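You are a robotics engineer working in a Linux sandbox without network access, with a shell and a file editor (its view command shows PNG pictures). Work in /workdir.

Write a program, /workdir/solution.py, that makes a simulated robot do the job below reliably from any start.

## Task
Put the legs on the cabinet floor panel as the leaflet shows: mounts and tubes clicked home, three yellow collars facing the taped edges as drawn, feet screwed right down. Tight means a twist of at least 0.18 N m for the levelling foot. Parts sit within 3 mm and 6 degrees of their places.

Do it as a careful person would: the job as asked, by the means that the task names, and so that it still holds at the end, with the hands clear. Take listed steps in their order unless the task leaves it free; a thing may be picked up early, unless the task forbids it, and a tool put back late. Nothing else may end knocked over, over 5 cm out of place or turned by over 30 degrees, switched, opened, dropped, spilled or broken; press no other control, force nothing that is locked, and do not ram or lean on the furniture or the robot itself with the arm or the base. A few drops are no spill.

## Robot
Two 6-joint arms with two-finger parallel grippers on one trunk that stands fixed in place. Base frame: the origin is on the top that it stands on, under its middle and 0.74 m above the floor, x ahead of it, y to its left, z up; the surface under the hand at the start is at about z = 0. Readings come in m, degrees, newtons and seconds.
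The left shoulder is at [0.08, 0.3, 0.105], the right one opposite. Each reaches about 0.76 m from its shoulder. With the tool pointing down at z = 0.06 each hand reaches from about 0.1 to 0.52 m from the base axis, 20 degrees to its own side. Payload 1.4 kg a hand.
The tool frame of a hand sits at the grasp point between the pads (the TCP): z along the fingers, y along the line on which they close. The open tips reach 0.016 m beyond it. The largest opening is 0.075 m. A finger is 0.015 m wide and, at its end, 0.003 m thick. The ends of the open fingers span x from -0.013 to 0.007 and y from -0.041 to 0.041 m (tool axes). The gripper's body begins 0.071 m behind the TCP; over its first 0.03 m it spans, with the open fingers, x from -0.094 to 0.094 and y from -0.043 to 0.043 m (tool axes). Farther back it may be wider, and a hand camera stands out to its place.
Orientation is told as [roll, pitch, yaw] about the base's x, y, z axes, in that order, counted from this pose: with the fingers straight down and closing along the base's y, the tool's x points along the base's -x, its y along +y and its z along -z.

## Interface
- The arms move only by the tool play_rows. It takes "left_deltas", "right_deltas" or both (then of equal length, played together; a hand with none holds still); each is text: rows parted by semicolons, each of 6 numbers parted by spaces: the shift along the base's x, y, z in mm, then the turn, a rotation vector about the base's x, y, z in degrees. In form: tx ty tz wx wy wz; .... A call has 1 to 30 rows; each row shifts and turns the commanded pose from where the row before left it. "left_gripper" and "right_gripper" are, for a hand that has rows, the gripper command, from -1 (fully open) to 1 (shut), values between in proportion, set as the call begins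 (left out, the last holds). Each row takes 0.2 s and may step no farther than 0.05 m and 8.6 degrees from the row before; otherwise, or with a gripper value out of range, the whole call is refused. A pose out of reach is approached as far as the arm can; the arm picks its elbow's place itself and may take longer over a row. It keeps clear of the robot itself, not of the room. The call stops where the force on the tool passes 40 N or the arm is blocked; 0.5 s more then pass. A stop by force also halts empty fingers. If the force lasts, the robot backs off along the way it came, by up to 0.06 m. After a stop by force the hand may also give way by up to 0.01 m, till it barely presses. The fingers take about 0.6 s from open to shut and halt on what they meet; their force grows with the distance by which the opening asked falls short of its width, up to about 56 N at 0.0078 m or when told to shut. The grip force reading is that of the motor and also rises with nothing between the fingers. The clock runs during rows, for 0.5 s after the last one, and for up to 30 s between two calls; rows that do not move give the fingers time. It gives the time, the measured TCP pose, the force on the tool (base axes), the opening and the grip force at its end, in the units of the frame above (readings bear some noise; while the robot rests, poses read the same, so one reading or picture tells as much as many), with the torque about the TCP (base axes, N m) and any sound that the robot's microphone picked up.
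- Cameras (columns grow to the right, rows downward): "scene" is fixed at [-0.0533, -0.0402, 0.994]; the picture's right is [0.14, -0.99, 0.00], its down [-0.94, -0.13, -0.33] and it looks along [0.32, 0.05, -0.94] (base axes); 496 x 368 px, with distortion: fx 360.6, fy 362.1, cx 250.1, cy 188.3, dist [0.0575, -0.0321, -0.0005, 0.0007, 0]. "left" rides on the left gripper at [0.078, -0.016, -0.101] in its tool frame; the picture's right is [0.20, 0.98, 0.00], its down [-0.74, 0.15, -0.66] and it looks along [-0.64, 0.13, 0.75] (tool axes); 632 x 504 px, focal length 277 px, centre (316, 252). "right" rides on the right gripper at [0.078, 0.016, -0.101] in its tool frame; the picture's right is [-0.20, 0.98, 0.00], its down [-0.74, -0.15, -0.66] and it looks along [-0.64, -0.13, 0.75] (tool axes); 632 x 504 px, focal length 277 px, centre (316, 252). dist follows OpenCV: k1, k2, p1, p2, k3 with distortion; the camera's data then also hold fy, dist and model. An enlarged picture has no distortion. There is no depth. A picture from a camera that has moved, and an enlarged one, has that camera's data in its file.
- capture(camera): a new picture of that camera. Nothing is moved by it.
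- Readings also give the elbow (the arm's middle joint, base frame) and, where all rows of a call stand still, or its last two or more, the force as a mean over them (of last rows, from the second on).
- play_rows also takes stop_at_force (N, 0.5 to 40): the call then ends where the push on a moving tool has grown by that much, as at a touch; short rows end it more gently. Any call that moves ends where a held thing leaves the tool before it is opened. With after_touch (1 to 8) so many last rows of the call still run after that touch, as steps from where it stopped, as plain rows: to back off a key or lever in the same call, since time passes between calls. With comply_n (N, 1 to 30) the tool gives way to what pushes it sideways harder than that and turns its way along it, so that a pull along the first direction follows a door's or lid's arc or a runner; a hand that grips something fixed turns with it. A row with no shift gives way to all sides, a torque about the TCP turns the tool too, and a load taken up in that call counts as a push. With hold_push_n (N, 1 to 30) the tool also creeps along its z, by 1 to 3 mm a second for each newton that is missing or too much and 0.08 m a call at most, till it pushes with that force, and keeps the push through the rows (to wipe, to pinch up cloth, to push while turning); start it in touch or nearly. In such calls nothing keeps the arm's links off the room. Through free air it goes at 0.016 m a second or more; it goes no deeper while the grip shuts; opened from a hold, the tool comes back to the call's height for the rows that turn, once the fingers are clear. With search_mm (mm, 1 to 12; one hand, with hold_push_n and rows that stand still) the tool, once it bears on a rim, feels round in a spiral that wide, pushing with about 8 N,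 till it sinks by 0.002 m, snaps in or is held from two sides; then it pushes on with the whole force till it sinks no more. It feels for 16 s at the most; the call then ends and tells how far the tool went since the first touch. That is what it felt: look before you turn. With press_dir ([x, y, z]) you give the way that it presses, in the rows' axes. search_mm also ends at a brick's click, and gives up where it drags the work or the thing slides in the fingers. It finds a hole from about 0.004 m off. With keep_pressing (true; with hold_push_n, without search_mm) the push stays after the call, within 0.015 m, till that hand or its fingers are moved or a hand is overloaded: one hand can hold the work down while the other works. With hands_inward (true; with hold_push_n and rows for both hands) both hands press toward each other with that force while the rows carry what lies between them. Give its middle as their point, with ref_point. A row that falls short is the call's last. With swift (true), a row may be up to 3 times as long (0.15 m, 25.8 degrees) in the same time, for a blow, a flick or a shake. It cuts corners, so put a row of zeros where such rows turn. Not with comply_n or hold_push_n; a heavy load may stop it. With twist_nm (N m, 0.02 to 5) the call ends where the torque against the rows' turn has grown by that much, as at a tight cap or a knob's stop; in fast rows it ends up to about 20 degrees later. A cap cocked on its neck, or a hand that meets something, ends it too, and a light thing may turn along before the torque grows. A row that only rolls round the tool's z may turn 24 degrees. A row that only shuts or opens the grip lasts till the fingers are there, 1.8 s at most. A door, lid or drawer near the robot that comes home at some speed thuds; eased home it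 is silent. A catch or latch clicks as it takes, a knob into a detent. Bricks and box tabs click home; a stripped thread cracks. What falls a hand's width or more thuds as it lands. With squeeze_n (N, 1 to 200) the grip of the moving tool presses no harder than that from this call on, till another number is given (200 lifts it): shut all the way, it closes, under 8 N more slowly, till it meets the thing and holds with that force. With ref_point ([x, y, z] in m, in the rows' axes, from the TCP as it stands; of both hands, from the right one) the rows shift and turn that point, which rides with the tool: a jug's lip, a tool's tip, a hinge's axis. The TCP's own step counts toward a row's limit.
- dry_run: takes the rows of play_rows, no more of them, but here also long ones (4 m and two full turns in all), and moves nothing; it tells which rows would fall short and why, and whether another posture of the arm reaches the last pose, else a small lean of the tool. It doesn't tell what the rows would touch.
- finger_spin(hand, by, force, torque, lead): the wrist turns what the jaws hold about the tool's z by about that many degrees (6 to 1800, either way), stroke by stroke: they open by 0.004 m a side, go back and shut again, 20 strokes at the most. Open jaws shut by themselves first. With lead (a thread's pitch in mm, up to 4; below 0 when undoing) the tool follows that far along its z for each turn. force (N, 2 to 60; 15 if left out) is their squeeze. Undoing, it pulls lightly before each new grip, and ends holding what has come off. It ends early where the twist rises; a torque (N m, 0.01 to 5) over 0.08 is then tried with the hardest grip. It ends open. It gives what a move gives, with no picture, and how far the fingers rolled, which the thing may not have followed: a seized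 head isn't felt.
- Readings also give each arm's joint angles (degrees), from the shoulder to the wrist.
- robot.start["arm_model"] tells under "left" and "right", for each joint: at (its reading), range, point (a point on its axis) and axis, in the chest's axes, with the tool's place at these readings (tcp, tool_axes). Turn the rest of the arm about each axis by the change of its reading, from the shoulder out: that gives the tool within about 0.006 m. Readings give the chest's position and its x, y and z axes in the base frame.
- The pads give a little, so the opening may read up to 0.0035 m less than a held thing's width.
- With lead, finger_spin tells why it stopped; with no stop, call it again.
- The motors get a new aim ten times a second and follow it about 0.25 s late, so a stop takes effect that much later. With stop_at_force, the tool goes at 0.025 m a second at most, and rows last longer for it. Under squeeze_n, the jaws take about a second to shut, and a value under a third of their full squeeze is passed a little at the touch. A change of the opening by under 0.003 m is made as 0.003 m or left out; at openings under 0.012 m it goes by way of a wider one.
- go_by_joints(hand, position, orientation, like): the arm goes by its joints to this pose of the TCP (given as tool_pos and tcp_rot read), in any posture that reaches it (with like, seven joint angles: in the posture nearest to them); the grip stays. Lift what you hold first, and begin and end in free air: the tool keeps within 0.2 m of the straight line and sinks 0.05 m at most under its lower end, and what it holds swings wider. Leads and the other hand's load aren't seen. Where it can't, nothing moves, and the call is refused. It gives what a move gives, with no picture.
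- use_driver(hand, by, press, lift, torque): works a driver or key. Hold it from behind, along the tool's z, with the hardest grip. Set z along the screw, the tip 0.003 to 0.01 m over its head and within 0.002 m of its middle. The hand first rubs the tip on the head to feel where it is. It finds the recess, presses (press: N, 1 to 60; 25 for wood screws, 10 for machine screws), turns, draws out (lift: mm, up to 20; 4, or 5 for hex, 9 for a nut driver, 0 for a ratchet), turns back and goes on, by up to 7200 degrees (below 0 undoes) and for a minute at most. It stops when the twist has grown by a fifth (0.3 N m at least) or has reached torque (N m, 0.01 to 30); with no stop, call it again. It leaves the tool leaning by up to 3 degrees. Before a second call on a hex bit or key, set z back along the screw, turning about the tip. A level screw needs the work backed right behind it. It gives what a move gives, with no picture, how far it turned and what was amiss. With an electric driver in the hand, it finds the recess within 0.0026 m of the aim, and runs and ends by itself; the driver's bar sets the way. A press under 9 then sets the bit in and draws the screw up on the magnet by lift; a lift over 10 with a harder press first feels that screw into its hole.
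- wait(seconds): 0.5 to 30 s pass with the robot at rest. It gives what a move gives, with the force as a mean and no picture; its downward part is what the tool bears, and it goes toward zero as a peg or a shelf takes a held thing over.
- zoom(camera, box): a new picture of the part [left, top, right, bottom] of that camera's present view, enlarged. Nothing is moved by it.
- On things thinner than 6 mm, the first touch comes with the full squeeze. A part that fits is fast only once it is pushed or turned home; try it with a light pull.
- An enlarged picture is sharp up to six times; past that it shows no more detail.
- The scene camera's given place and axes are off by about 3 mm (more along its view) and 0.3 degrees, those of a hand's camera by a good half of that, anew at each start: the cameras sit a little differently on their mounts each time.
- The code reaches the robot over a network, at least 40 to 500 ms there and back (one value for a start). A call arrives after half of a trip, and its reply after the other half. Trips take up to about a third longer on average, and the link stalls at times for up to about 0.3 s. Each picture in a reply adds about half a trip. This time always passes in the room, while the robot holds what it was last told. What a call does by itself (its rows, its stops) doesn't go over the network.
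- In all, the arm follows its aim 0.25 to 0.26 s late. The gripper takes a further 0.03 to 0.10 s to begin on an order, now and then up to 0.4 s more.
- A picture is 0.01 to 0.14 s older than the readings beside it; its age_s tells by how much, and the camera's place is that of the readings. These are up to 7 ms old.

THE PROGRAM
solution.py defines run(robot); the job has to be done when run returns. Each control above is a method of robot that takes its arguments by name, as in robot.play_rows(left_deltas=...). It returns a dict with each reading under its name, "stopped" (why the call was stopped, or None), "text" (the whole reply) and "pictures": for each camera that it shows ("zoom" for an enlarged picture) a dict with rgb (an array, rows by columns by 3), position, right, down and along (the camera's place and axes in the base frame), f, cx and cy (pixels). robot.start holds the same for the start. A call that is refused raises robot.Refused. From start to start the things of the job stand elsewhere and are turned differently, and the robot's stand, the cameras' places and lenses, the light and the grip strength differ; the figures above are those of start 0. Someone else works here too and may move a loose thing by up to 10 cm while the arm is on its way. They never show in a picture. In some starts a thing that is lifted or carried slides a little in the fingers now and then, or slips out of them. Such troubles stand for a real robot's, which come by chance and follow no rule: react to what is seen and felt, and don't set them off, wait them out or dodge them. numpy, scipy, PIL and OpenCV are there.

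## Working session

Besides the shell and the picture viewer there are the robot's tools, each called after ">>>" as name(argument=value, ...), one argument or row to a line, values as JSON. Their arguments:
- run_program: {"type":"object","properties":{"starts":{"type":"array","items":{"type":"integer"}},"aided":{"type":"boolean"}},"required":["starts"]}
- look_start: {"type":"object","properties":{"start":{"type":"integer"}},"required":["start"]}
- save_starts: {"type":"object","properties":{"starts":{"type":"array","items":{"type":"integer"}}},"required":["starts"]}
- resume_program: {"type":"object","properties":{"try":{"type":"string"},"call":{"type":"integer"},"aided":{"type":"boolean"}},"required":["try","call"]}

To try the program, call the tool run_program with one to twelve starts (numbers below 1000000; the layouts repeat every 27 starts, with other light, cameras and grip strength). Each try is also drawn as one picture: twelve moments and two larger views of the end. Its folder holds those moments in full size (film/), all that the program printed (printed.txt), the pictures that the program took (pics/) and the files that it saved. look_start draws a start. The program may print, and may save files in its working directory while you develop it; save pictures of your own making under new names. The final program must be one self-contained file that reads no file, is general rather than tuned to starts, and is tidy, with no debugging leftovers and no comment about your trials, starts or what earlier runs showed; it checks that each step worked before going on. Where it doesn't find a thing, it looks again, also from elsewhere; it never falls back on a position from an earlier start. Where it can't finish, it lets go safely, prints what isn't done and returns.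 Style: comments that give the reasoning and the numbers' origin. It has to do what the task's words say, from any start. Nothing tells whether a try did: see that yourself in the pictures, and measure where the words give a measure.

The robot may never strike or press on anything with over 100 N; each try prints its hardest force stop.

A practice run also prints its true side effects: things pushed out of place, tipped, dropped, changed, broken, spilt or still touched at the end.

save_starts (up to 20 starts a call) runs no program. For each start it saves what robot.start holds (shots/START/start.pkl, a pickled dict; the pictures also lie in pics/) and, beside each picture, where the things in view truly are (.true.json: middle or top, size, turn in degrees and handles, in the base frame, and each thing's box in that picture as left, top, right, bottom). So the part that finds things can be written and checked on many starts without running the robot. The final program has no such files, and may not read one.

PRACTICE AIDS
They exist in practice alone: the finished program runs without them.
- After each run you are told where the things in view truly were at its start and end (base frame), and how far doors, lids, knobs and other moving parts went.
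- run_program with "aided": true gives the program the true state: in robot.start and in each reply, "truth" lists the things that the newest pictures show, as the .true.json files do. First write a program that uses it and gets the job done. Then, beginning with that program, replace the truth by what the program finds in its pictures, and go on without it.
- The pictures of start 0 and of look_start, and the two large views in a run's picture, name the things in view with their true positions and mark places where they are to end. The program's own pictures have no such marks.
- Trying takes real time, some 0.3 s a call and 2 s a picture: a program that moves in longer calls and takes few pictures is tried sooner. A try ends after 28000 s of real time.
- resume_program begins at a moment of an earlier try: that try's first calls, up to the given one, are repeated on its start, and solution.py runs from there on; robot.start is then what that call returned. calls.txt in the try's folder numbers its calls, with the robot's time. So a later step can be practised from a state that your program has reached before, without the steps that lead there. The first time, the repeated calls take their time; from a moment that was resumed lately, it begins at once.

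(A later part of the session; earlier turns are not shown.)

```bash
cd /workdir; cat dev/f_arm.py dev/x_dev.py
```

```text
STILL = np.zeros(6)
FULL_GAP = 0.075
# Joint stiffness (N m a radian), measured by pressing the shut fingers on the panel.
STIFFNESS = np.array([80.0, 80.0, 80.0, 10.0, 10.0, 10.0])
# The corners of the open gripper that come nearest to the arm's own stand, in the tool's frame.
BODY_EDGE = np.array([[x, y, -0.07] for x in (-0.09, -0.06, -0.03, 0.01) for y in (-0.068, 0.068)])


class Trouble(Exception):
    """A step didn't go as planned."""


class Link:
    """Passes calls on to the robot and counts the catches that are heard to take and to let go."""

    def __init__(self, robot):
        self.robot, self.clicks = robot, 0

    def call(self, control, **arguments):
        try:
            reply = getattr(self.robot, control)(**arguments)
        except self.robot.Refused as refusal:
            raise Trouble(f"{control} was refused: {refusal}") from refusal
        heard = re.findall(r"[a-z]+", str(reply.get("heard", "")))
        self.clicks += heard.count("snap") - heard.count("pop")
        return reply

    def enlarged(self, camera, whole, points, least):
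        """An enlarged picture round these points; whole is a plain view with the camera's present pose."""
        pixels = whole.project(points)
        low, high = np.clip(pixels.min(0), 0, whole.size), np.clip(pixels.max(0), 0, whole.size)
        half = whole.size / 2 * np.clip(1.1 * ((high - low) / whole.size).max(), least, 1.0)
        middle = np.clip((low + high) / 2, half, whole.size - half)
        box = [int(round(edge)) for edge in np.r_[middle - half, middle + half]]
        return self.call("zoom", camera=camera, box=box)["pictures"]["zoom"]


class Arm:
    """One arm. Its pose is the true one as far as known: the reading with the learnt errors."""

    def __init__(self, link, side, start):
        self.link, self.side = link, side
        self.outward = 1 if side == "left" else -1
        self.kin = Kinematics(start["arm_model"][side], np.array(start["chest position"]))
        self.q = np.radians(start[side + "_joint angles"])[JOINTS]
        self.direction = np.zeros(6)      # the side of its backlash that each joint lies on
        self.part = self.hold = None      # the part in the fingers, and its pose in the tool's frame
        self.wound = 0.0                  # the force (N) with which it is commanded to bear down
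        self.opening = FULL_GAP           # the gap at which the fingers last stood open
        self.note(start)
        self.lens = View(start["pictures"][side])
        self.lens_place = self.read.inv() * self.lens.given

    def note(self, reply):
        self.reply = reply
        q = np.radians(reply[self.side + "_joint angles"])[JOINTS]
        self.direction = np.clip(self.direction + (q - self.q) / np.radians(0.15), -1, 1)
        self.q = q
        turn = Rotation.from_euler("xyz", reply[self.side + "_tcp_rot"], degrees=True).as_matrix()
        self.read = Pose(reply[self.side + "_tool_pos"], turn @ TOOL_DOWN)
        self.fix = self.kin.correction(q, self.direction)
        self.pose = self.fix * self.read * self.kin.jaws
        self.force = np.array(reply[self.side + "_contact_force"])
        self.torque = np.array(reply[self.side + "_ft_torque"])
        self.gap = reply[self.side + "_finger_gap"]
        if self.part:
            self.part.pose = self.pose * self.hold

    def posture(self):
        q = self.kin.inverse(self.read)
        return self.q if q is None else q

    def play(self, twists, gap=None, **options):
        """Play twists (m, radians) as rows, cut to the allowed length; False if twist_nm ended them."""
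        rows = []
        for twist in twists:
            pieces = int(max(norm(twist[:3]) / 0.045, norm(twist[3:]) / 0.14)) + 1
            rows += [" ".join(f"{value:.3f}" for value in np.r_[1000 * twist[:3], np.degrees(twist[3:])] / pieces)] * pieces
        if gap is not None:
            options[self.side + "_gripper"] = float(np.clip(1 - 2 * gap / FULL_GAP, -1, 1))
            self.opening = gap or self.opening
        for first in range(0, len(rows), 30):
            self.note(self.link.call("play_rows", **{self.side + "_deltas": ";".join(rows[first:first + 30])}, **options))
            stopped = self.reply.get("stopped")
            if stopped:    # the robot then takes the measured pose as the commanded one
                self.wound = 0.0
            if stopped and "twist_nm" in options and "torque" in stopped:
                return False
            if stopped:
                raise Trouble(stopped)
        return True

    def grip(self, gap, squeeze=200):
        self.play([STILL], gap, squeeze_n=squeeze)

    def twists_through(self, postures):
        poses = [self.kin.forward(q)[0] for q in postures]
        return [a.twist_to(b) for a, b in zip(poses, poses[1:])]

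    def follow(self, postures, gap=None):
        """Go through joint postures. Rows are relative, so the arm's present sag is carried along."""
        if postures:
            self.play(self.twists_through([self.posture()] + postures) + [STILL], gap)

    def line(self, pose, step=0.012):
        """Go straight to a pose that is near."""
        end = self.kin.solve(pose)
        if self.kin.margin(end) < -1:
            raise Trouble("a pose is out of reach")
        # The reading's error changes along the way, but over a short line it changes evenly.
        whole = self.read.twist_to(self.kin.correction(end, self.direction).inv() * pose * self.kin.jaws.inv())
        count = int(max(norm(whole[:3]) / step, norm(whole[3:]) / 0.08)) + 1
        self.play([whole / count] * count + [STILL])

    def miss(self, pose):
        """How far (m) the tool is from a pose; a turn counts as at 0.1 m from the TCP."""
        twist = self.pose.twist_to(pose)
        return max(norm(twist[:3]), 0.1 * norm(twist[3:]))

    def settle(self, pose, tolerance=0.001, tries=4):
        """Friction leaves each move about 1 mm off, so correct until it happens to be close."""
        for _ in range(tries):
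            if self.miss(pose) < tolerance:
                break
            self.line(pose)
            if norm(self.force) > 12:    # more than the joints' friction
                break
        if self.miss(pose) > tolerance + 0.004:
            raise Trouble(f"the {self.side} hand is held up {1000 * self.miss(pose):.0f} mm short")

    def shift(self, height):
        rows = int(abs(height) / 0.004) + 1
        self.play([np.r_[height / rows * UP, 0, 0, 0]] * rows + [STILL])

    def sink(self, most, lowest=0.0):
        """Go down until the tool bears on something or is at the lowest height; returns the length commanded.

        The first step is the longest, since friction swallows some 5 mm of it."""
        done, step = 0.0, 0.009
        while done < most + 0.01 and self.pose.p[2] > lowest:
            before = self.pose.p[2]
            self.shift(-step)
            done += step
            if self.force[2] > 4.5 or (done > 0.01 and step > 0.004 > 0.0015 > before - self.pose.p[2] and self.force[2] > 2):
                break
            step = 0.0025 if lowest else 0.005
        return done

    def bearing(self, q, point, force):
        """What to command so that, at posture q, the tool bears straight down at a point.

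        Soft joints would tip the tool and let it skid, so each joint is commanded past its
        place by just what the force will bend it back."""
        lever = point - self.kin.true_pose(q).p
        return q + force * self.kin.jacobian(q).T @ np.r_[-UP, np.cross(lever, -UP)] / STIFFNESS

    def bear(self, point, force, gap=None):
        """Change the force with which the tool bears down at a point."""
        q, forces = self.posture(), np.linspace(self.wound, force, int(abs(force - self.wound) / 7) + 3)
        self.wound = force
        self.play(self.twists_through([self.bearing(q, point, each) for each in forces]) + [STILL], gap)

    def press(self, point, done):
        """Press at a point, ever harder, until done() or nearly at the 40 N stop."""
        while not done() and self.force[2] < 35 and self.wound < 55:
            self.bear(point, self.wound + np.clip((37 - self.force[2]) / 3, 1.5, 8))
            log('      press', round(self.wound), self.force, round(1000 * self.pose.p[2], 1), self.link.clicks)
        # It stays bearing a little: a pull would undo the catch.
        self.bear(point, np.clip(self.wound - self.force[2] + 4, 0, self.wound))
        self.wound = 0.0

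    def orbit(self, point, degrees, drop=0.0, **options):
        """Turn the tool about the upright through a point, bearing down as before; False if twist_nm ended it."""
        shares = np.linspace(0, 1, int(abs(degrees) / 7) + 2)
        postures = [self.kin.solve(self.pose.turned_about(point, about_z(degrees * share)).raised(-drop * share))
                    for share in shares]
        if min(map(self.kin.margin, postures)) < -1:
            raise Trouble("a turn is out of reach")
        return self.play(self.twists_through([self.bearing(q, point, self.wound) for q in postures]) + [STILL], **options)

    def azimuth(self, point):
        return heading(np.asarray(point) - self.kin.base)

    def own_clearance(self, q):
        """How far (m) a posture is from those at which the robot stops short of its own body.

        Dry runs show two limits: the camera near the upper arm, the gripper near the arm's stand."""
        tool, _, at = self.kin.forward(q)
        upper, lens = (at[2] - at[1]) / norm(at[2] - at[1]), tool(self.lens_place.p) - at[1]
        body = tool(BODY_EDGE) - self.kin.base
        return min(norm(lens - upper * max(lens @ upper, 0)), np.hypot(body[:, 0], body[:, 1]).min()) - 0.064

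    def within_reach(self, pose, margin=4.0):
        """The posture for a pose, with as little extra lean away from the shoulder as it takes."""
        across = about_z(self.azimuth(pose.p))[:, 1]
        for extra in range(0, 61, 3):
            leaning = pose.turned_about(pose.p, rot(-across * np.radians(extra)))
            if self.kin.margin(self.kin.inverse(leaning)) > margin - 6:
                q = self.kin.solve(leaning)
                if self.kin.margin(q) > margin:
                    return q
        return None

    def between(self, start, end):
        """Postures from start to end, evenly by the joints, in steps of 5 degrees or 25 mm."""
        if end is None:
            raise Trouble("a pose is out of reach")
        distance = norm(self.kin.forward(start)[0].p - self.kin.forward(end)[0].p)
        count = int(max(np.degrees(np.abs(end - start).max()) / 5, distance / 0.025)) + 1
        return [start + (end - start) * (i + 1) / count for i in range(count)]

    def look(self, points=None):
        """A picture from the hand's camera, enlarged round the points if any are given."""
        def correct(pose):
            return self.fix * pose * self.kin.camera_seat()

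        self.lens.pose = correct(self.read * self.lens_place)
        view = View(self.link.call("capture", camera=self.side)["pictures"][self.side] if points is None
                    else self.link.enlarged(self.side, self.lens, points, 0.4), correct)
        view.hidden = cover(view, self.hand(), 3)
        return view

    def hand(self):
        return [self.pose(solid) for solid in hand_solids(self.gap + 0.001)]

    def links(self):
        """Rough solids round the whole arm, which is 0.1 m thick at most, to mask it in pictures."""
        at = self.fix(self.kin.forward(self.q)[2])
        joints = [self.kin.base * [1, 1, 0], at[1], at[2], at[3], at[4], self.pose([-0.04, 0, -0.11]),
                  self.pose(self.lens_place.p)]
        ball = lathe((30, -50), (55, -20), (55, 20), (30, 50))[::4]
        # The forearm is cranked: it begins 0.06 m beside the elbow's axis.
        balls = [joint + ball * (1.8 if i == 2 else 1.0) for i, joint in enumerate(joints)]
        return [np.vstack(pair) for pair in zip(balls, balls[1:])] + self.hand()


import pickle,time,traceback,copy
LOG=open('log.txt','w')
np.set_printoptions(precision=2,suppress=True,linewidth=250)
def log(*a): print(*[round(float(x),4) if isinstance(x,np.floating) else x for x in a],file=LOG,flush=True)
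SAVED=[]; CALLS=[0]; POINTS=[]; RESUME=None
def save(name,view,fits=(),**k):
    name=f'{CALLS[0]}{name}'
    if view is None: SAVED.append(dict(name=name,**k)); return
    SAVED.append(dict(name=name,jpg=cv2.imencode('.png',view.rgb)[1],hid=cv2.imencode('.png',view.hidden)[1],f=view.f,cx=view.centre[0],cy=view.centre[1],p=view.pose.p,R=view.pose.R,gp=view.given.p,gR=view.given.R,fits=[(s,P.p,P.R) for s,P in fits],**k))
def save_all(name,views):
    for i,v in enumerate(views): save(f'{name}{i}',v)
def plain(x):
    if isinstance(x,(Pose,Part,Bench,Kinematics,Arm,View,Job,Link)): return ('@',type(x).__name__,{k:plain(v) for k,v in vars(x).items() if k not in('robot','link','failed_grasps','reply','shades','masks')})
    if isinstance(x,list): return [plain(v) for v in x]
    if isinstance(x,dict): return {k:plain(v) for k,v in x.items()}
    return copy.copy(x)
def unplain(x):
    if isinstance(x,tuple) and len(x)==3 and isinstance(x[0],str) and x[0]=='@':
        o=object.__new__(globals()[x[1]]); vars(o).update({k:unplain(v) for k,v in x[2].items()}); return o
    if isinstance(x,list): return [unplain(v) for v in x]
    if isinstance(x,dict): return {k:unplain(v) for k,v in x.items()}
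    return x
def checkpoint(job):
    log('@',CALLS[0],'cpu',round(time.process_time()),'real',round(time.time()-T0)); s=plain(job); s[2]['whole_scene'][2]['rgb']=None
    for a in s[2]['arms']: a[2]['lens'][2]['rgb']=None; a[2]['lens'][2]['hidden']=None
    s[2]['bench'][2]['clutter']=s[2]['bench'][2]['clutter'].astype(np.float16)
    POINTS.append((CALLS[0],s,job.link.clicks)); pickle.dump(POINTS,open('points.pkl','wb'))
class Counting:
    def __init__(s,r): s.r=r; s.start=r.start; s.Refused=r.Refused
    def __getattr__(s,n):
        def f(**k):
            r=getattr(s.r,n)(**k); CALLS[0]+=1
            for key in r:
                if key=='stopped' and r[key] or not(key.startswith(('left_','right_','chest')) or key in('taken','stopped','text','time','stops so far','pictures','truth','arm_model') or 'joints allow' in key or 'times; it' in key or 'stopped in row' in key): log('   !',CALLS[0],key[:150],':',str(r[key])[:200])
            return r
        return f
T0=time.time(); plain_run=run
def run(robot):
    robot=Counting(robot)
    try:
        if RESUME is None: return plain_run(robot)
        n,s,clicks=[p for p in pickle.load(open(f'/workdir/runs/{RESUME[0]}/points.pkl','rb')) if p[0]==RESUME[1]][-1]
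        job=unplain(s); job.link=Link(robot); job.link.clicks=clicks; job.failed_grasps=[]; [vars(job).setdefault(*kv) for kv in dict(prepared=True,aligned=set(),doubts=set(),last_leg=0).items()]; CALLS[0]=n
        for a in job.arms: a.link=job.link; vars(a.kin).setdefault('jaws',Pose()); a.wound=0.; vars(a).setdefault('opening',.075); a.note(robot.wait(seconds=.5))
        resumed(job)
    except Exception: log(traceback.format_exc())
    finally: pickle.dump(SAVED,open('views.pkl','wb')); log('end',CALLS[0],'cpu',round(time.process_time()),'real',round(time.time()-T0))
def resumed(job): job.work(); job.finish()
```

```bash
cd /workdir; sed -n 1,330p dev/i_job.py
```

```text
TALLEST = 0.11    # a tube, with a little to spare
# Looks at the panel's holes: m back and aside from its middle, height, turn and lean. They
# spread as widely as the work on the panel does, so that the fitted errors hold there.
CALIBRATION_LOOKS = [(0.06, 0, 0.2, 0, 16), (0.08, 0.06, 0.17, -35, 10), (0.02, 0.09, 0.19, -55, 25), (0, 0, 0.22, 0, 25),
                     (0.03, -0.09, 0.19, 55, 25), (0.08, -0.06, 0.17, 35, 10), (0.12, 0, 0.15, 0, 0), (0.05, 0, 0.15, 0, 30)]
# Looks round the table: the TCP's azimuth (outward) and distance from the arm's stand, and the
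# tool's turn. The second set is for when something is still missing.
SURVEY_LOOKS = [[(-60, 0.28, 0), (-30, 0.25, 75), (-10, 0.24, 0)],
                [(-45, 0.24, -70), (-35, 0.4, 0), (-5, 0.38, 0), (5, 0.25, 95), (5, 0.25, -90)]]
# Aims (mm, along and across the camera's view) for a part that is to drop in. The view is
# least sure along itself, and the chamfers take up a good millimetre.
AIMS = [(0, 0), (1.5, 0), (-1.5, 0), (0, 0), (0, 1.5), (0, -1.5), (3, 0), (-3, 0), (0, 0), (2, 2), (-2, -2), (2, -2), (-2, 2)]
PITCH, THREAD = 0.003, 0.009    # the foot's thread is right-handed and three turns long
# 3 N sideways at a leg's top lever its mount out of the catch; under this push (N) it takes over 8.
STEADYING = 14
MOST_STEPS, MOST_TROUBLES = 90, 10    # the job takes about 30 steps
SWINGS = (20, 30, 40, 50, 60, 70)    # degrees to either side that a stroke on a foot may take


class Job:
    def __init__(self, robot):
        self.link = Link(robot)
        self.arms = [Arm(self.link, side, robot.start) for side in ("left", "right")]
        self.whole_scene, self.scene_fix = View(robot.start["pictures"]["scene"]), Pose()
        self.bench = Bench(flat_pose(0.32, 0.09, PANEL_TOP))
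        self.bench.clutter += TALLEST
        self.failed_grasps = []
        self.tight, self.aligned = set(), set()    # legs whose foot is tight, whose collar was seen to be right
        self.prepared, self.last_leg = False, 0
        self.doubts = set()

    # Getting about

    def travel(self, arm, goal, gap=None):
        """Go up, across and down to a pose; the fingers take the gap on the way across."""
        points, lowest = hand_points(arm, max(arm.gap, gap or 0)), 0.17    # an empty hand passes over everything
        if arm.part:
            points, lowest = np.vstack([points, arm.hold(np.vstack(SHAPES[arm.part.kind])[::3])]), min(arm.pose.p[2], goal.p[2])
        route = self.bench.route(arm, goal, points, self.bench.posts(arm.part), lowest)
        if route is None:
            raise Trouble("there is no clear way")
        rise, across, fall = route
        arm.follow(rise)
        arm.follow(across, gap)
        if fall:
            arm.settle(arm.kin.true_pose(across[-1]), 0.004)
            arm.follow(fall)

    def park(self, arm):
        """Up and to its own side, but not beyond the mat, where other things stand."""
        pose = tool_pose((0.27, 0.33 * arm.outward, 0.23), 8 * arm.outward, 22)
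        if norm(arm.pose.p - pose.p) > 0.04:
            self.travel(arm, pose)

    def take_turn(self, arm):
        for other in self.arms:
            if other is not arm:
                self.park(other)

    # Looking

    def scene(self, points):
        view = View(self.link.enlarged("scene", self.whole_scene, points, 0.17), lambda pose: self.scene_fix * pose)
        view.hidden = cover(view, [solid for arm in self.arms for solid in arm.links()], 3)
        return view

    def look(self, arm, points=None):
        view = arm.look(points)
        view.hidden |= cover(view, [solid for other in self.arms if other is not arm for solid in other.links()], 3)
        return view

    def find_panel(self):
        """The panel as the scene camera first shows it fixes the frame that all else is measured in."""
        for reach in (0.21, 0.3, 0.4):
            guess = self.bench.panel
            panel = panel_in(self.scene(guess(reach / 0.133 * PANEL_SHAPE)), guess)
            if panel is not None:
                view = self.scene(panel(PANEL_SHAPE))
                panel = vote_for_panel(view, panel, 0.02, np.arange(-3, 3.1, 0.5))
                match = panel and match_holes(view, panel, 0.02)
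                if match:
                    self.bench.panel, self.scene_fix = panel, match[0] * view.given.inv()
                    return
        raise Trouble("the panel isn't to be seen")

    def find_panel_again(self):
        """Look for the panel, with all that is fitted to it, up to 0.12 m from where it was."""
        panel, pieces = self.bench.panel, self.bench.pieces()
        view = self.scene(panel(2 * PANEL_SHAPE))
        steps = np.arange(-0.12, 0.121, 0.006)
        twists = np.array([[x, y, 0, 0, 0, turn] for x in steps for y in steps for turn in np.radians(range(-30, 31, 3))])
        outlines = visible_outlines(view, pieces, panel, np.zeros_like(view.hidden))
        score = np.concatenate([sweep_outline(outlines, panel, some, 0.005) for some in np.array_split(twists, 20)])
        for start in (panel, panel.nudged(twists[score.argmax()])):
            freedom = freedom_about(start, start, (2, 2, 0.01), (0.01, 0.01, 1))
            pose, share, _ = fit_outline([view], pieces, start, freedom, (), (0, 1, 5), 0.0006)
            log('   panel again', pose.p * 1000, round(pose.yaw, 1), round(share, 2))
            if share > 0.55:
                self.bench.panel = flat_pose(*pose.p[:2], PANEL_TOP, pose.yaw)
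                return

    def calibrate(self, arm):
        """Learn an arm's errors from pictures of the panel's holes; returns those pictures."""
        panel, taken, shots = self.bench.panel, [], []
        azimuth = arm.azimuth(panel.p)
        farther = 0.6 * max(norm((panel.p - arm.kin.base)[:2]) - 0.42, 0)

        def add_shot(view, q, direction, reach):
            view.pose = arm.kin.correction(q, direction) * view.given * arm.kin.camera_seat()
            match = match_holes(view, panel, reach)
            if match:
                shots.append((q, direction, view.given, *match))

        for back, aside, height, turn, lean in CALIBRATION_LOOKS:
            point = panel.p + about_z(azimuth) @ [-back - farther, aside, height - PANEL_TOP]
            arm.follow(arm.between(arm.posture(), arm.within_reach(tool_pose(point, azimuth + turn, lean))))
            taken.append((self.look(arm), arm.q, arm.direction))
            add_shot(*taken[-1], 0.06)
            if len(shots) == 1:
                arm.kin.calibrate(shots)
                arm.note(arm.reply)
        # With the errors roughly known, the holes are found in the pictures that failed at first.
        for _ in range(2):
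            if shots:
                misfits = arm.kin.calibrate(shots)
            shots.clear()
            for shot in taken:
                add_shot(*shot, 0.03)
        if len(shots) < 4:
            raise Trouble(f"the {arm.side} camera doesn't make out the holes")
        arm.note(arm.reply)
        log('cal', arm.side, misfits, arm.kin.errors[22:25] * 1000)
        save('shots' + arm.side, None, shots=[(q, d, g.p, g.R, s.p, s.R, w) for q, d, g, s, w in shots])
        return [view for view, _, _ in taken]

    def survey(self, views=()):
        """Find the loose parts and map what else is on the table."""
        bench, views = self.bench, list(views)
        wanted = [kind for kind in HANDLING for _ in bench.open_legs(kind)]
        halves = {arm: bench.panel(prism(rectangle(-260, 280, -40 * arm.outward, 420 * arm.outward), 0, 50)) for arm in self.arms}
        for looks in SURVEY_LOOKS:
            for arm in self.arms:
                self.take_turn(arm)
                views.append(self.scene(halves[arm]))
                for azimuth, distance, turn in looks:
                    point = arm.kin.base * [1, 1, 0] + about_z(azimuth * arm.outward) @ [distance, 0, 0.19]
                    self.travel(arm, tool_pose(point, (azimuth + turn) * arm.outward, 0), FULL_GAP)
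                    views.append(self.look(arm))
                    if (azimuth, distance, turn) == looks[0]:    # the arm now hides other things
                        views.append(self.scene(halves[arm]))
            fitted = solids_of(bench.fitted_parts())
            bench.loose = find_parts(views, wanted, bench.panel, fitted)
            log('survey', len(bench.loose), len(wanted), [(p.kind[0], *np.round(p.pose.p * 1000).astype(int).tolist()) for p in bench.loose])
            if len(bench.loose) == len(wanted):
                break
        save_all('survey', views)
        bench.clutter = clutter_heights(views, solids_of(bench.loose) + [bench.panel(PANEL_SHAPE)])

    def sight_panel(self, arm, leg):
        """The panel's pose as this hand sees it near a leg, and the picture.

        What is left of the arm's errors goes into this pose, and so cancels in the next short move."""
        bench, view = self.bench, self.look(arm)
        others = solids_of(bench.loose)
        for spread in (2.0, 5.0):
            freedom = freedom_about(bench.panel, bench.seat("mount", leg), (spread, spread, 1), (0.15, 0.15, 0.4 * spread))
            pose, share, length = fit_outline([view], bench.pieces(), bench.panel, freedom, others, (0, 1, 5), 0.0003)
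            log('   panel', round(share, 2), round(length, 2), 1000 * (pose(LEG_PLACES[leg]) - bench.panel(LEG_PLACES[leg])), round(pose.yaw - bench.panel.yaw, 2))
            save('panel', view, fits=[(solids, pose) for _, solids in bench.pieces()])
            if share > 0.5 and length > 0.15:
                bench.panel = flat_pose(*pose.p[:2], PANEL_TOP, pose.yaw)
                return pose, view
        raise Trouble("the panel isn't where it was")

    def sight_held(self, arm):
        """Measure how the part lies in the fingers; it may have slid."""
        part = arm.part
        view = self.look(arm, np.vstack(part.solids()))
        # Against a background of its own colour a part has no edge.
        alike = solids_of(other for other in self.bench.fitted_parts() + self.bench.loose
                          if other is not part and COLOURS[other.kind] == COLOURS[part.kind])
        fits = []
        for spread in (1.5, 4.5):
            freedom = freedom_about(part.pose, arm.pose, (spread, 1.2, spread), (0.7, 1.7 * spread, 0))
            freedom[5] = np.r_[0, 0, 0, part.pose.R[:, 2] * np.radians(3)]
            fits.append(fit_outline([view], part.pieces(), part.pose, freedom, alike, (0, 1, 2, 4)))
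            if fits[-1][1] > 0.75:
                break
        pose, share, length = max(fits, key=lambda fit: fit[1])
        log('   held', round(share, 2), round(length, 2), 1000 * (pose.p - part.pose.p) @ arm.pose.R, np.degrees(part.pose.twist_to(pose)[3:]) @ arm.pose.R, 'y', round(1000 * (arm.pose.inv() * pose)([0, 0, HANDLING[part.kind].grasp])[1], 2))
        save('held', view, fits=[(SHAPES[part.kind], pose)])
        if share < 0.4:
            raise Trouble(f"the {part.kind} can't be made out in the fingers")
        if share > 0.8:    # the part's axis marks the middle between the pads
            beside = (arm.pose.inv() * pose)([0, 0, HANDLING[part.kind].grasp])[1]
            arm.kin.jaws = arm.kin.jaws.shifted([0, 0.5 * np.clip(beside, -0.003, 0.003), 0])
            arm.note(arm.reply)
        part.pose, arm.hold = pose, arm.pose.inv() * pose

    def sight_loose(self, arm, part):
        """Measure a part from close by, and see that the others are still in their places."""
        bench, view = self.bench, self.look(arm)
        everything = bench.loose + bench.fitted_parts()
        others = solids_of(other for other in everything if other is not part)
        freedom = freedom_about(part.pose, part.pose, (3.5, 3.5, 1.5), (0.3, 0.3, 5))
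        pose, share, length = fit_outline([view], part.pieces(), part.pose, freedom, others, (0, 1, 5), 0.0002)
        log('   loose', round(share, 2), round(length, 2), 1000 * (pose.p - part.pose.p), round(pose.yaw - part.pose.yaw, 1))
        save('loose', view, fits=[(SHAPES[part.kind], pose)])
        if share < 0.45 or length < 0.05 or is_gone(view, Part(part.kind, pose), others):
            raise Trouble(f"a {part.kind} isn't where it was")
        part.pose = pose
        for picture in (view, self.scene(np.array([other.pose.p for other in everything] + list(bench.panel(PANEL_SHAPE))))):
            for other in bench.loose:
                if other is not part and is_gone(picture, other, solids_of(rest for rest in everything if rest is not other)):
                    save('gone', picture, fits=[(SHAPES[other.kind], other.pose)])
                    raise Trouble(f"a {other.kind} isn't where it was")

    # Handling

    def pick(self, arm, part, grasp):
        handling = HANDLING[part.kind]
        self.travel(arm, (part.pose * grasp).raised(HOVER), handling.opening)
        for _ in range(3):
            arm.settle((part.pose * grasp).raised(HOVER), 0.003)
            before = part.pose
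            self.sight_loose(arm, part)
            if norm(part.pose.p - before.p) < 0.006:
                break
        target = part.pose * grasp
        self.failed_grasps.append((arm, target))
        arm.settle(target.raised(HOVER - 0.008), 0.0015)
        arm.line(target, 0.008)
        arm.settle(target, 0.0012, 3)
        # The fingers centre it between them.
        hold = arm.pose.inv() * part.pose
        arm.grip(0)
        log('   grip', arm.gap, arm.force, 1000 * arm.pose.twist_to(target)[:3])
        if abs(arm.gap - handling.width) > 0.004:
            raise Trouble(f"the fingers missed a {part.kind}")
        self.failed_grasps.pop()
        arm.part, arm.hold = part, hold.shifted([0, -hold(grasp.p)[1], 0])

    def let_go(self, arm):
        opening, arm.part = HANDLING[arm.part.kind].opening, None
        arm.grip(opening)

    def set_down(self, arm, pose):
        """Stand the held part on the table or the panel."""
        part = arm.part
        self.travel(arm, (pose * arm.hold.inv()).raised(0.025))
        self.sight_held(arm)
        arm.settle((pose * arm.hold.inv()).raised(0.004), 0.0015)
        arm.sink(0.008)
        self.let_go(arm)
        part.pose = flat_pose(*part.pose.p[:2], pose.p[2], part.pose.yaw)

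    def insert(self, arm, leg, goal):
        """Lower the held part into its place until it bears; returns how high (m) it stands above home."""
        part, place = arm.part, self.bench.panel.inv() * goal
        entry = HANDLING[part.kind].entry
        self.travel(arm, (goal * arm.hold.inv()).raised(entry + 0.02))
        for attempt, aim in enumerate(AIMS):
            if aim == (0, 0):
                arm.settle((goal * arm.hold.inv()).raised(entry + 0.012), 0.002)
                self.sight_held(arm)
                goal = self.sight_panel(arm, leg)[0] * place
            aside = about_z(heading(arm.pose.R[:, 1]) - 90) @ np.r_[aim, 0] / 1000
            arm.settle((goal * arm.hold.inv()).shifted(aside).raised(entry + 0.003), 0.0008, 5)
            log('   aim', aim, 1000 * (part.pose.p - goal.p))
            # A thread would jerk a held foot sideways as it takes, so a foot is let go 0.007 m above it.
            lowest = arm.pose.p[2] - (part.pose.p[2] - goal.p[2]) + THREAD + 0.008
            sunk = arm.sink(entry + 0.003, lowest if part.kind == "foot" else 0.0)
            height = part.pose.p[2] - goal.p[2]
            log('   sunk', round(1000 * sunk), 1000 * (part.pose.p - goal.p), arm.force)
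            if height < entry - max(0.0045, 0.25 * entry):
                return height
            arm.shift(sunk)
        raise Trouble(f"a {part.kind} doesn't go in")

    def fit(self, arm, leg, goal):
        """Bring the held part home; a foot is only set on its thread."""
        part, bench = arm.part, self.bench
        place, self.last_leg = bench.panel.inv() * goal, leg
        height = self.insert(arm, leg, goal)
        if part.kind in ("mount", "tube"):
            clicks = self.link.clicks + 1 + max(self.clicks_due() - self.link.clicks, 0)
            arm.press(part.pose.p, lambda: self.link.clicks >= clicks)
        elif part.kind == "collar" and height > 0.002:
            arm.press(part.pose.p, lambda: arm.force[2] > 8)
        log('   home', round(1000 * (part.pose.p - goal.p)[2], 1), arm.force, self.link.clicks)
        self.let_go(arm)
        bench.loose.remove(part)
        bench.fitted[leg][part.kind] = place.raised(THREAD if part.kind == "foot" else 0)

    def clicks_due(self):
        return sum(kind in parts for parts in self.bench.fitted for kind in ("mount", "tube"))

    def stance_at(self, kind, leg, swings=(0,)):
        """The best arm and grasp for a fitted part, and which of the swings (degrees both ways) it allows."""
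        pose = self.bench.upright(kind, leg)
        costs = self.bench.stances(self.arms, kind, pose, 0.025, self.bench.posts(but_leg=leg), HANDLING[kind].turns)
        # A short swing means many grips, and each is a chance to nudge the leg.
        costs = np.array([np.max([np.roll(costs, turn // 10, axis=2) for turn in range(-swing, swing + 1, 10)], axis=0)
                          + 150 / max(swing, 10) for swing in swings])
        if np.isinf(costs.min()):
            raise Trouble(f"a {kind} is out of reach")
        s, a, b, k = np.unravel_index(costs.argmin(), costs.shape)
        log('   stance', self.arms[a].side, LEANS[b], 10 * k, swings[s], round(costs.min(), 1))
        self.take_turn(self.arms[a])
        return self.arms[a], grasp_on(kind, 10 * k, LEANS[b]), swings[s]

    def sight_fitted(self, arm, kind, leg):
        """Measure a fitted part's height and turn. Returns the motion that takes things from their
        places on the bench to where this hand sees them, and how much of the part's outline agreed."""
        bench = self.bench
        panel, view = self.sight_panel(arm, leg)
        part = Part(kind, panel * bench.fitted[leg][kind])
        others = solids_of(Part(name, panel * pose) for other, parts in enumerate(bench.fitted) for name, pose in parts.items()
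                           if name == "foot" != kind or (COLOURS[name] == COLOURS[kind] and (name, other) != (kind, leg)))
        fits = []
        for turn in (0, 35, -35, 70, -70, 105, -105, 140, -140, 180) if kind == "collar" else (0,):
            start = part.pose * flat_pose(0, 0, 0, turn)
            freedom = freedom_about(start, start, (0.5, 0.5, 3), (0.6, 0.6, 7))
            fits.append(fit_outline([view], part.pieces(), start, freedom, others, (2, 5), 0.0002))
            if fits[0][1] > 0.6:
                break
        pose, share, length = max(fits, key=lambda fit: fit[1])
        log('   fitted', kind, leg, round(share, 2), round(length, 2), 1000 * ((panel.inv() * pose).p - (bench.panel.inv() * bench.seat(kind, leg)).p), round((panel.inv() * pose).yaw, 1))
```

```bash
cd /workdir; sed -n 330,620p dev/i_job.py
```

```text
        log('   fitted', kind, leg, round(share, 2), round(length, 2), 1000 * ((panel.inv() * pose).p - (bench.panel.inv() * bench.seat(kind, leg)).p), round((panel.inv() * pose).yaw, 1))
        save('fitted', view, fits=[(SHAPES[kind], pose)])
        if share > 0.55:
            bench.fitted[leg][kind] = panel.inv() * pose
        return panel * bench.panel.inv(), share

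    def reach_round(self, kind, leg, swings=(0,)):
        """Bring open fingers down round a fitted part; returns the arm, the grasp and the swing."""
        arm, grasp, swing = self.stance_at(kind, leg, swings)
        if kind == "tube":    # above a collar
            grasp = grasp.raised(0.01)
        self.last_leg = leg
        self.aligned.discard(leg)
        self.travel(arm, (self.bench.upright(kind, leg) * grasp).raised(0.028), HANDLING[kind].opening)
        seen, share = self.sight_fitted(arm, kind, leg)
        if share < 0.2:
            raise Trouble(f"a fitted {kind} isn't in its place")
        target = seen * self.bench.upright(kind, leg) * grasp
        arm.settle(target.raised(0.024), 0.0015)
        arm.line(target, 0.008)
        return arm, grasp, swing

    def take_hold(self, arm, kind, leg, grasp, squeeze=200):
        """Shut the fingers on a fitted part without pushing it sideways; returns a point on its axis.

        The picture is taken in the very posture of the grip, where the arm's errors cancel best."""
        pose = self.sight_fitted(arm, kind, leg)[0] * self.bench.upright(kind, leg) * grasp
        for _ in range(6):
            if abs((pose.p - arm.pose.p) @ pose.R[:, 1]) < 0.0005 and arm.miss(pose) < 0.0025:
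                break
            arm.settle(pose, 0.0005, 1)
        log('   aimed', _, 1000 * (arm.pose.p - pose.p) @ pose.R)
        arm.grip(0, squeeze)
        log('   hold', 1000 * (arm.pose.p - pose.p) @ pose.R, arm.gap, arm.force)
        if abs(arm.gap - HANDLING[kind].width) > 0.004:
            raise Trouble(f"the fingers missed a fitted {kind}")
        return pose.p

    def stroke(self, arm, leg, grasp, swing, twist):
        """Grip a foot at swing degrees and turn it clockwise to minus that; False if the twist (N m) ended it."""
        bench, grasp = self.bench, flat_pose(0, 0, 0, swing) * grasp
        start = bench.upright("foot", leg) * grasp
        arm.orbit(arm.pose.p, wrap(start.yaw - arm.pose.yaw), arm.pose.p[2] - start.p[2])
        # With 22 N the pads slid down at a twist of 0.85 N m.
        axis = self.take_hold(arm, "foot", leg, grasp, 35)
        arm.bear(axis, STEADYING)
        yaw = arm.pose.yaw
        free = arm.orbit(axis, -2 * swing, PITCH * swing / 180, twist_nm=twist)
        turned = wrap(yaw - arm.pose.yaw - swing) + swing
        height = bench.height("foot", leg)
        bench.fitted[leg]["foot"] = bench.fitted[leg]["foot"].raised(np.clip(height - PITCH * turned / 360, 0, THREAD) - height)
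        log('   stroke', round(turned), free, arm.force, arm.torque, 1000 * (arm.pose.p - axis), self.link.clicks)
        return free

    def release_foot(self, arm):
        """Open as the push is taken off: sooner the hand would drop, later the leg would stand unsteadied."""
        arm.bear(arm.pose.p, 0.0, HANDLING["foot"].opening)

    def screw(self, leg):
        """Screw a foot down by strokes round its axis, and tighten it."""
        arm, grasp, swing = self.reach_round("foot", leg, SWINGS)
        for _ in range(900 // swing):    # five turns
            tight = not self.stroke(arm, leg, grasp, swing, 0.22) and self.tighten(arm)
            self.release_foot(arm)
            if self.link.clicks < self.clicks_due():
                return
            if tight:
                self.sight_fitted(arm, "foot", leg)
                if self.bench.height("foot", leg) < 0.0025:
                    self.tight.add(leg)
                    return
                break
        self.unscrew(leg)
        raise Trouble("a foot didn't go right down")

    def tighten(self, arm):
        """Turn on through the last 15 degrees, which take about 0.3 N m, till the foot stops.

        In small steps, since the wrist adds 0.17 N m for each degree that the foot doesn't follow."""
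        axis = arm.pose.p
        arm.bear(axis, STEADYING)
        for _ in range(24):
            arm.orbit(axis, -1.3)
            log('      tighten', arm.torque, arm.force, round(arm.pose.yaw, 1))
            if arm.torque[2] > 0.42:
                return True
        return False

    def unscrew(self, leg):
        """Screw a foot out and stand it on the table."""
        bench = self.bench
        arm, grasp, swing = self.reach_round("foot", leg, SWINGS)
        self.tight.discard(leg)
        if bench.height("foot", leg) > THREAD - 0.001:    # it won't turn back from the very start of its thread
            self.stroke(arm, leg, grasp, swing, 0.22)
        # Half a turn more than its height asks for makes sure that the thread is free.
        for _ in range(int((180 + 360 * (THREAD - bench.height("foot", leg)) / PITCH) / (2 * swing)) + 1):
            self.release_foot(arm)
            if not self.stroke(arm, leg, grasp, -swing, 0.6):
                break
        arm.orbit(arm.pose.p, wrap((bench.upright("foot", leg) * grasp).yaw - arm.pose.yaw))
        arm.bear(arm.pose.p, 0.0)
        foot = Part("foot", arm.pose * grasp.inv())
        for _ in range(8):    # a foot that is still fast would pull the leg out
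            arm.shift(0.004)
            if arm.force[2] < -4:
                raise Trouble("a foot doesn't come off")
        arm.part, arm.hold = foot, grasp.inv()
        del bench.fitted[leg]["foot"]
        bench.loose.append(foot)
        self.put_back(arm)

    def press_leg(self, leg):
        """Press a leg home again. Through a foot the catch doesn't take, so that comes off first."""
        fitted = self.bench.fitted[leg]
        if "foot" in fitted:
            self.unscrew(leg)
        kind = "tube" if "tube" in fitted else "mount"
        arm, grasp, _ = self.reach_round(kind, leg)
        arm.press(self.take_hold(arm, kind, leg, grasp), lambda: self.link.clicks >= self.clicks_due())
        arm.grip(HANDLING[kind].opening)
        for name in fitted:
            fitted[name] = fitted[name].raised(-self.bench.height(name, leg))

    def secure(self):
        """Press legs until as many catches have been heard to take as there are."""
        for leg in sorted(range(4), key=lambda leg: (leg != self.last_leg, "foot" in self.bench.fitted[leg])):
            if self.link.clicks < self.clicks_due() and self.bench.fitted[leg]:
                self.press_leg(leg)
        if self.link.clicks < self.clicks_due():
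            self.doubts.add("a mount or tube wasn't heard to click home")
        self.link.clicks = self.clicks_due()

    def collar_error(self, leg):
        """Look at a collar from up to three sides; the degrees by which it is turned from its place."""
        bench, errors = self.bench, []
        seat = bench.seat("collar", leg)
        arm = min(self.arms, key=lambda arm: norm(seat.p - arm.kin.base))
        self.take_turn(arm)
        for turn in (-40, 0, 40):
            azimuth = arm.azimuth(seat.p) + turn * arm.outward
            self.travel(arm, tool_pose(seat.p * [1, 1, 0] + about_z(azimuth) @ [-0.03, 0, 0.18], azimuth, 20), FULL_GAP)
            if self.sight_fitted(arm, "collar", leg)[1] > 0.55:
                errors.append(wrap(bench.fitted[leg]["collar"].yaw - COLLAR_YAWS[leg]))
                if abs(errors[0]) < 2:
                    break
        if not errors:
            raise Trouble("a fitted collar can't be made out")
        return np.median(errors)

    def align(self, leg):
        """See that a collar is down and faces its edge, and set it right if it doesn't.

        Of the 6 degrees allowed, 2 go to the measurement; less still before the foot is in the way."""
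        bench, error = self.bench, self.collar_error(leg)
        log('   collar', leg, round(error, 1), round(1000 * bench.height("collar", leg), 1))
        if abs(error) < (4.5 if "foot" in bench.fitted[leg] else 3) and bench.height("collar", leg) < 0.0028:
            self.aligned.add(leg)
            return
        if "foot" in bench.fitted[leg]:
            self.unscrew(leg)
        bench.fitted[leg]["collar"] = flat_pose(*bench.fitted[leg]["collar"].p, COLLAR_YAWS[leg] + error)
        arm, grasp, _ = self.reach_round("collar", leg)
        axis = self.take_hold(arm, "collar", leg, grasp, 20)
        arm.press(axis, lambda: arm.force[2] > 5)
        error = (error + wrap(bench.fitted[leg]["collar"].yaw - COLLAR_YAWS[leg])) / 2
        arm.orbit(axis, -np.clip(error, -30, 30))
        arm.grip(HANDLING["collar"].opening)
        bench.fitted[leg]["collar"] = (bench.panel.inv() * bench.seat("collar", leg)
                                       * flat_pose(0, 0, 0, error - np.clip(error, -30, 30)))

    # The job

    def has_failed(self, arm, pose):
        return any(arm is tried and norm(pose.p - where.p) < 0.012 and norm(pose.twist_to(where)[3:]) < 0.25
                   for tried, where in self.failed_grasps)

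    def carry(self, kind):
        """Fit a part of a kind, or else bring one to where it can be fitted from."""
        move = self.bench.next_move(self.arms, kind, self.has_failed)
        if move is None:
            raise Trouble(f"there is no {kind} within reach")
        log('MOVE', kind, move.leg, move.arm.side, round(move.cost, 1), 1000 * move.part.pose.p, 'lean', round(np.degrees(np.arccos(-move.grasp.R[2, 2]))), 't', move.arm.reply['time'])
        self.take_turn(move.arm)
        self.pick(move.arm, move.part, move.grasp)
        if move.leg is None:
            self.set_down(move.arm, move.goal)
        else:
            self.fit(move.arm, move.leg, move.goal)

    def wanting(self):
        """What is still to be done, in the leaflet's order: (what is wrong, the remedy, its arguments)."""
        bench = self.bench
        jobs = [("a catch is open", self.secure, ())] if self.link.clicks < self.clicks_due() else []
        for kind in HANDLING:
            if kind == "foot":
                jobs += [("a foot isn't tight", self.screw, (leg,)) for leg in range(4)
                         if "foot" in bench.fitted[leg] and leg not in self.tight]
                jobs += [("a collar isn't checked", self.align, (leg,)) for leg in COLLAR_YAWS
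                         if "collar" in bench.fitted[leg] and leg not in self.aligned]
            jobs += [(f"a {kind} isn't fitted", self.carry, (kind,)) for _ in bench.open_legs(kind)]
        return jobs

    def put_back(self, arm):
        """Stand the held part wherever that is easiest."""
        part, bench = arm.part, self.bench
        points, posts = hand_points(arm, HANDLING[part.kind].opening), bench.posts(part)
        poses = [flat_pose(*place, yaw) for place in bench.resting_places(part) if place[2] < 0.02 for yaw in range(0, 360, 15)]
        costs = [bench.stance_cost(arm, pose * arm.hold.inv(), 0.025, points, posts) for pose in poses]
        self.set_down(arm, poses[int(np.argmin(costs))])

    def free_hands(self):
        for arm in self.arms:
            arm.bear(arm.pose.p, 0.0)
            if arm.part and arm.gap < HANDLING[arm.part.kind].width - 0.012:
                arm.part = None
            if not arm.part:
                arm.grip(arm.opening)
            self.park(arm)

    def recover(self):
        """Free the hands and look the table over again."""
        self.free_hands()
        self.find_panel_again()
        for arm in self.arms:
            if arm.part:
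                self.put_back(arm)
        self.survey()

    def prepare(self):
        """Find the panel, learn the arms' errors from it, and find the parts."""
        for arm in self.arms:
            if arm.pose.p[2] < 0.15:    # the hands start low among the parts
                arm.line(tool_pose(arm.pose.p + [-0.03, 0, 0.06], 0, 15))
            arm.kin.errors = arm.kin.ERROR_MEAN.copy()
            arm.note(arm.reply)
            self.park(arm)
        self.find_panel()
        views, panel = [], self.bench.panel
        for arm in self.arms:
            views += self.calibrate(arm)
            self.park(arm)
        self.find_panel_again()
        if norm(self.bench.panel.p - panel.p) > 0.004:
            raise Trouble("the panel was moved")
        self.bench.panel = panel
        self.survey(views)
        self.prepared = True

    def work(self):
        """Take the next wanting step until none is left; after a trouble, look again first."""
        shaken, troubles = False, 0
        for _ in range(MOST_STEPS):
            checkpoint(self)
            try:
                if not self.prepared:
                    self.prepare()
                elif shaken:
                    self.recover()
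                shaken = False
                if not self.wanting():
                    return
                _, remedy, arguments = self.wanting()[0]
                remedy(*arguments)
            except Trouble as trouble:
                print(f"Looking again: {trouble}.")
                log('TROUBLE', trouble)
                shaken, troubles = True, troubles + 1
                if troubles > MOST_TROUBLES:
                    return

    def finish(self):
        """Put down what is held, take the hands clear and tell how the job stands."""
        for arm in self.arms:
            for step in (lambda: arm.part and self.put_back(arm), lambda: arm.part or arm.grip(arm.opening), lambda: self.park(arm)):
                with contextlib.suppress(Trouble):
                    step()
        faults = sorted(self.doubts | {fault for fault, _, _ in self.wanting()})
        print(f"Not done: {'; '.join(faults)}." if faults else "Done: four legs are clicked home, with their collars and tight feet.")


def run(robot):
    job = Job(robot)
    job.work()
    job.finish()
```

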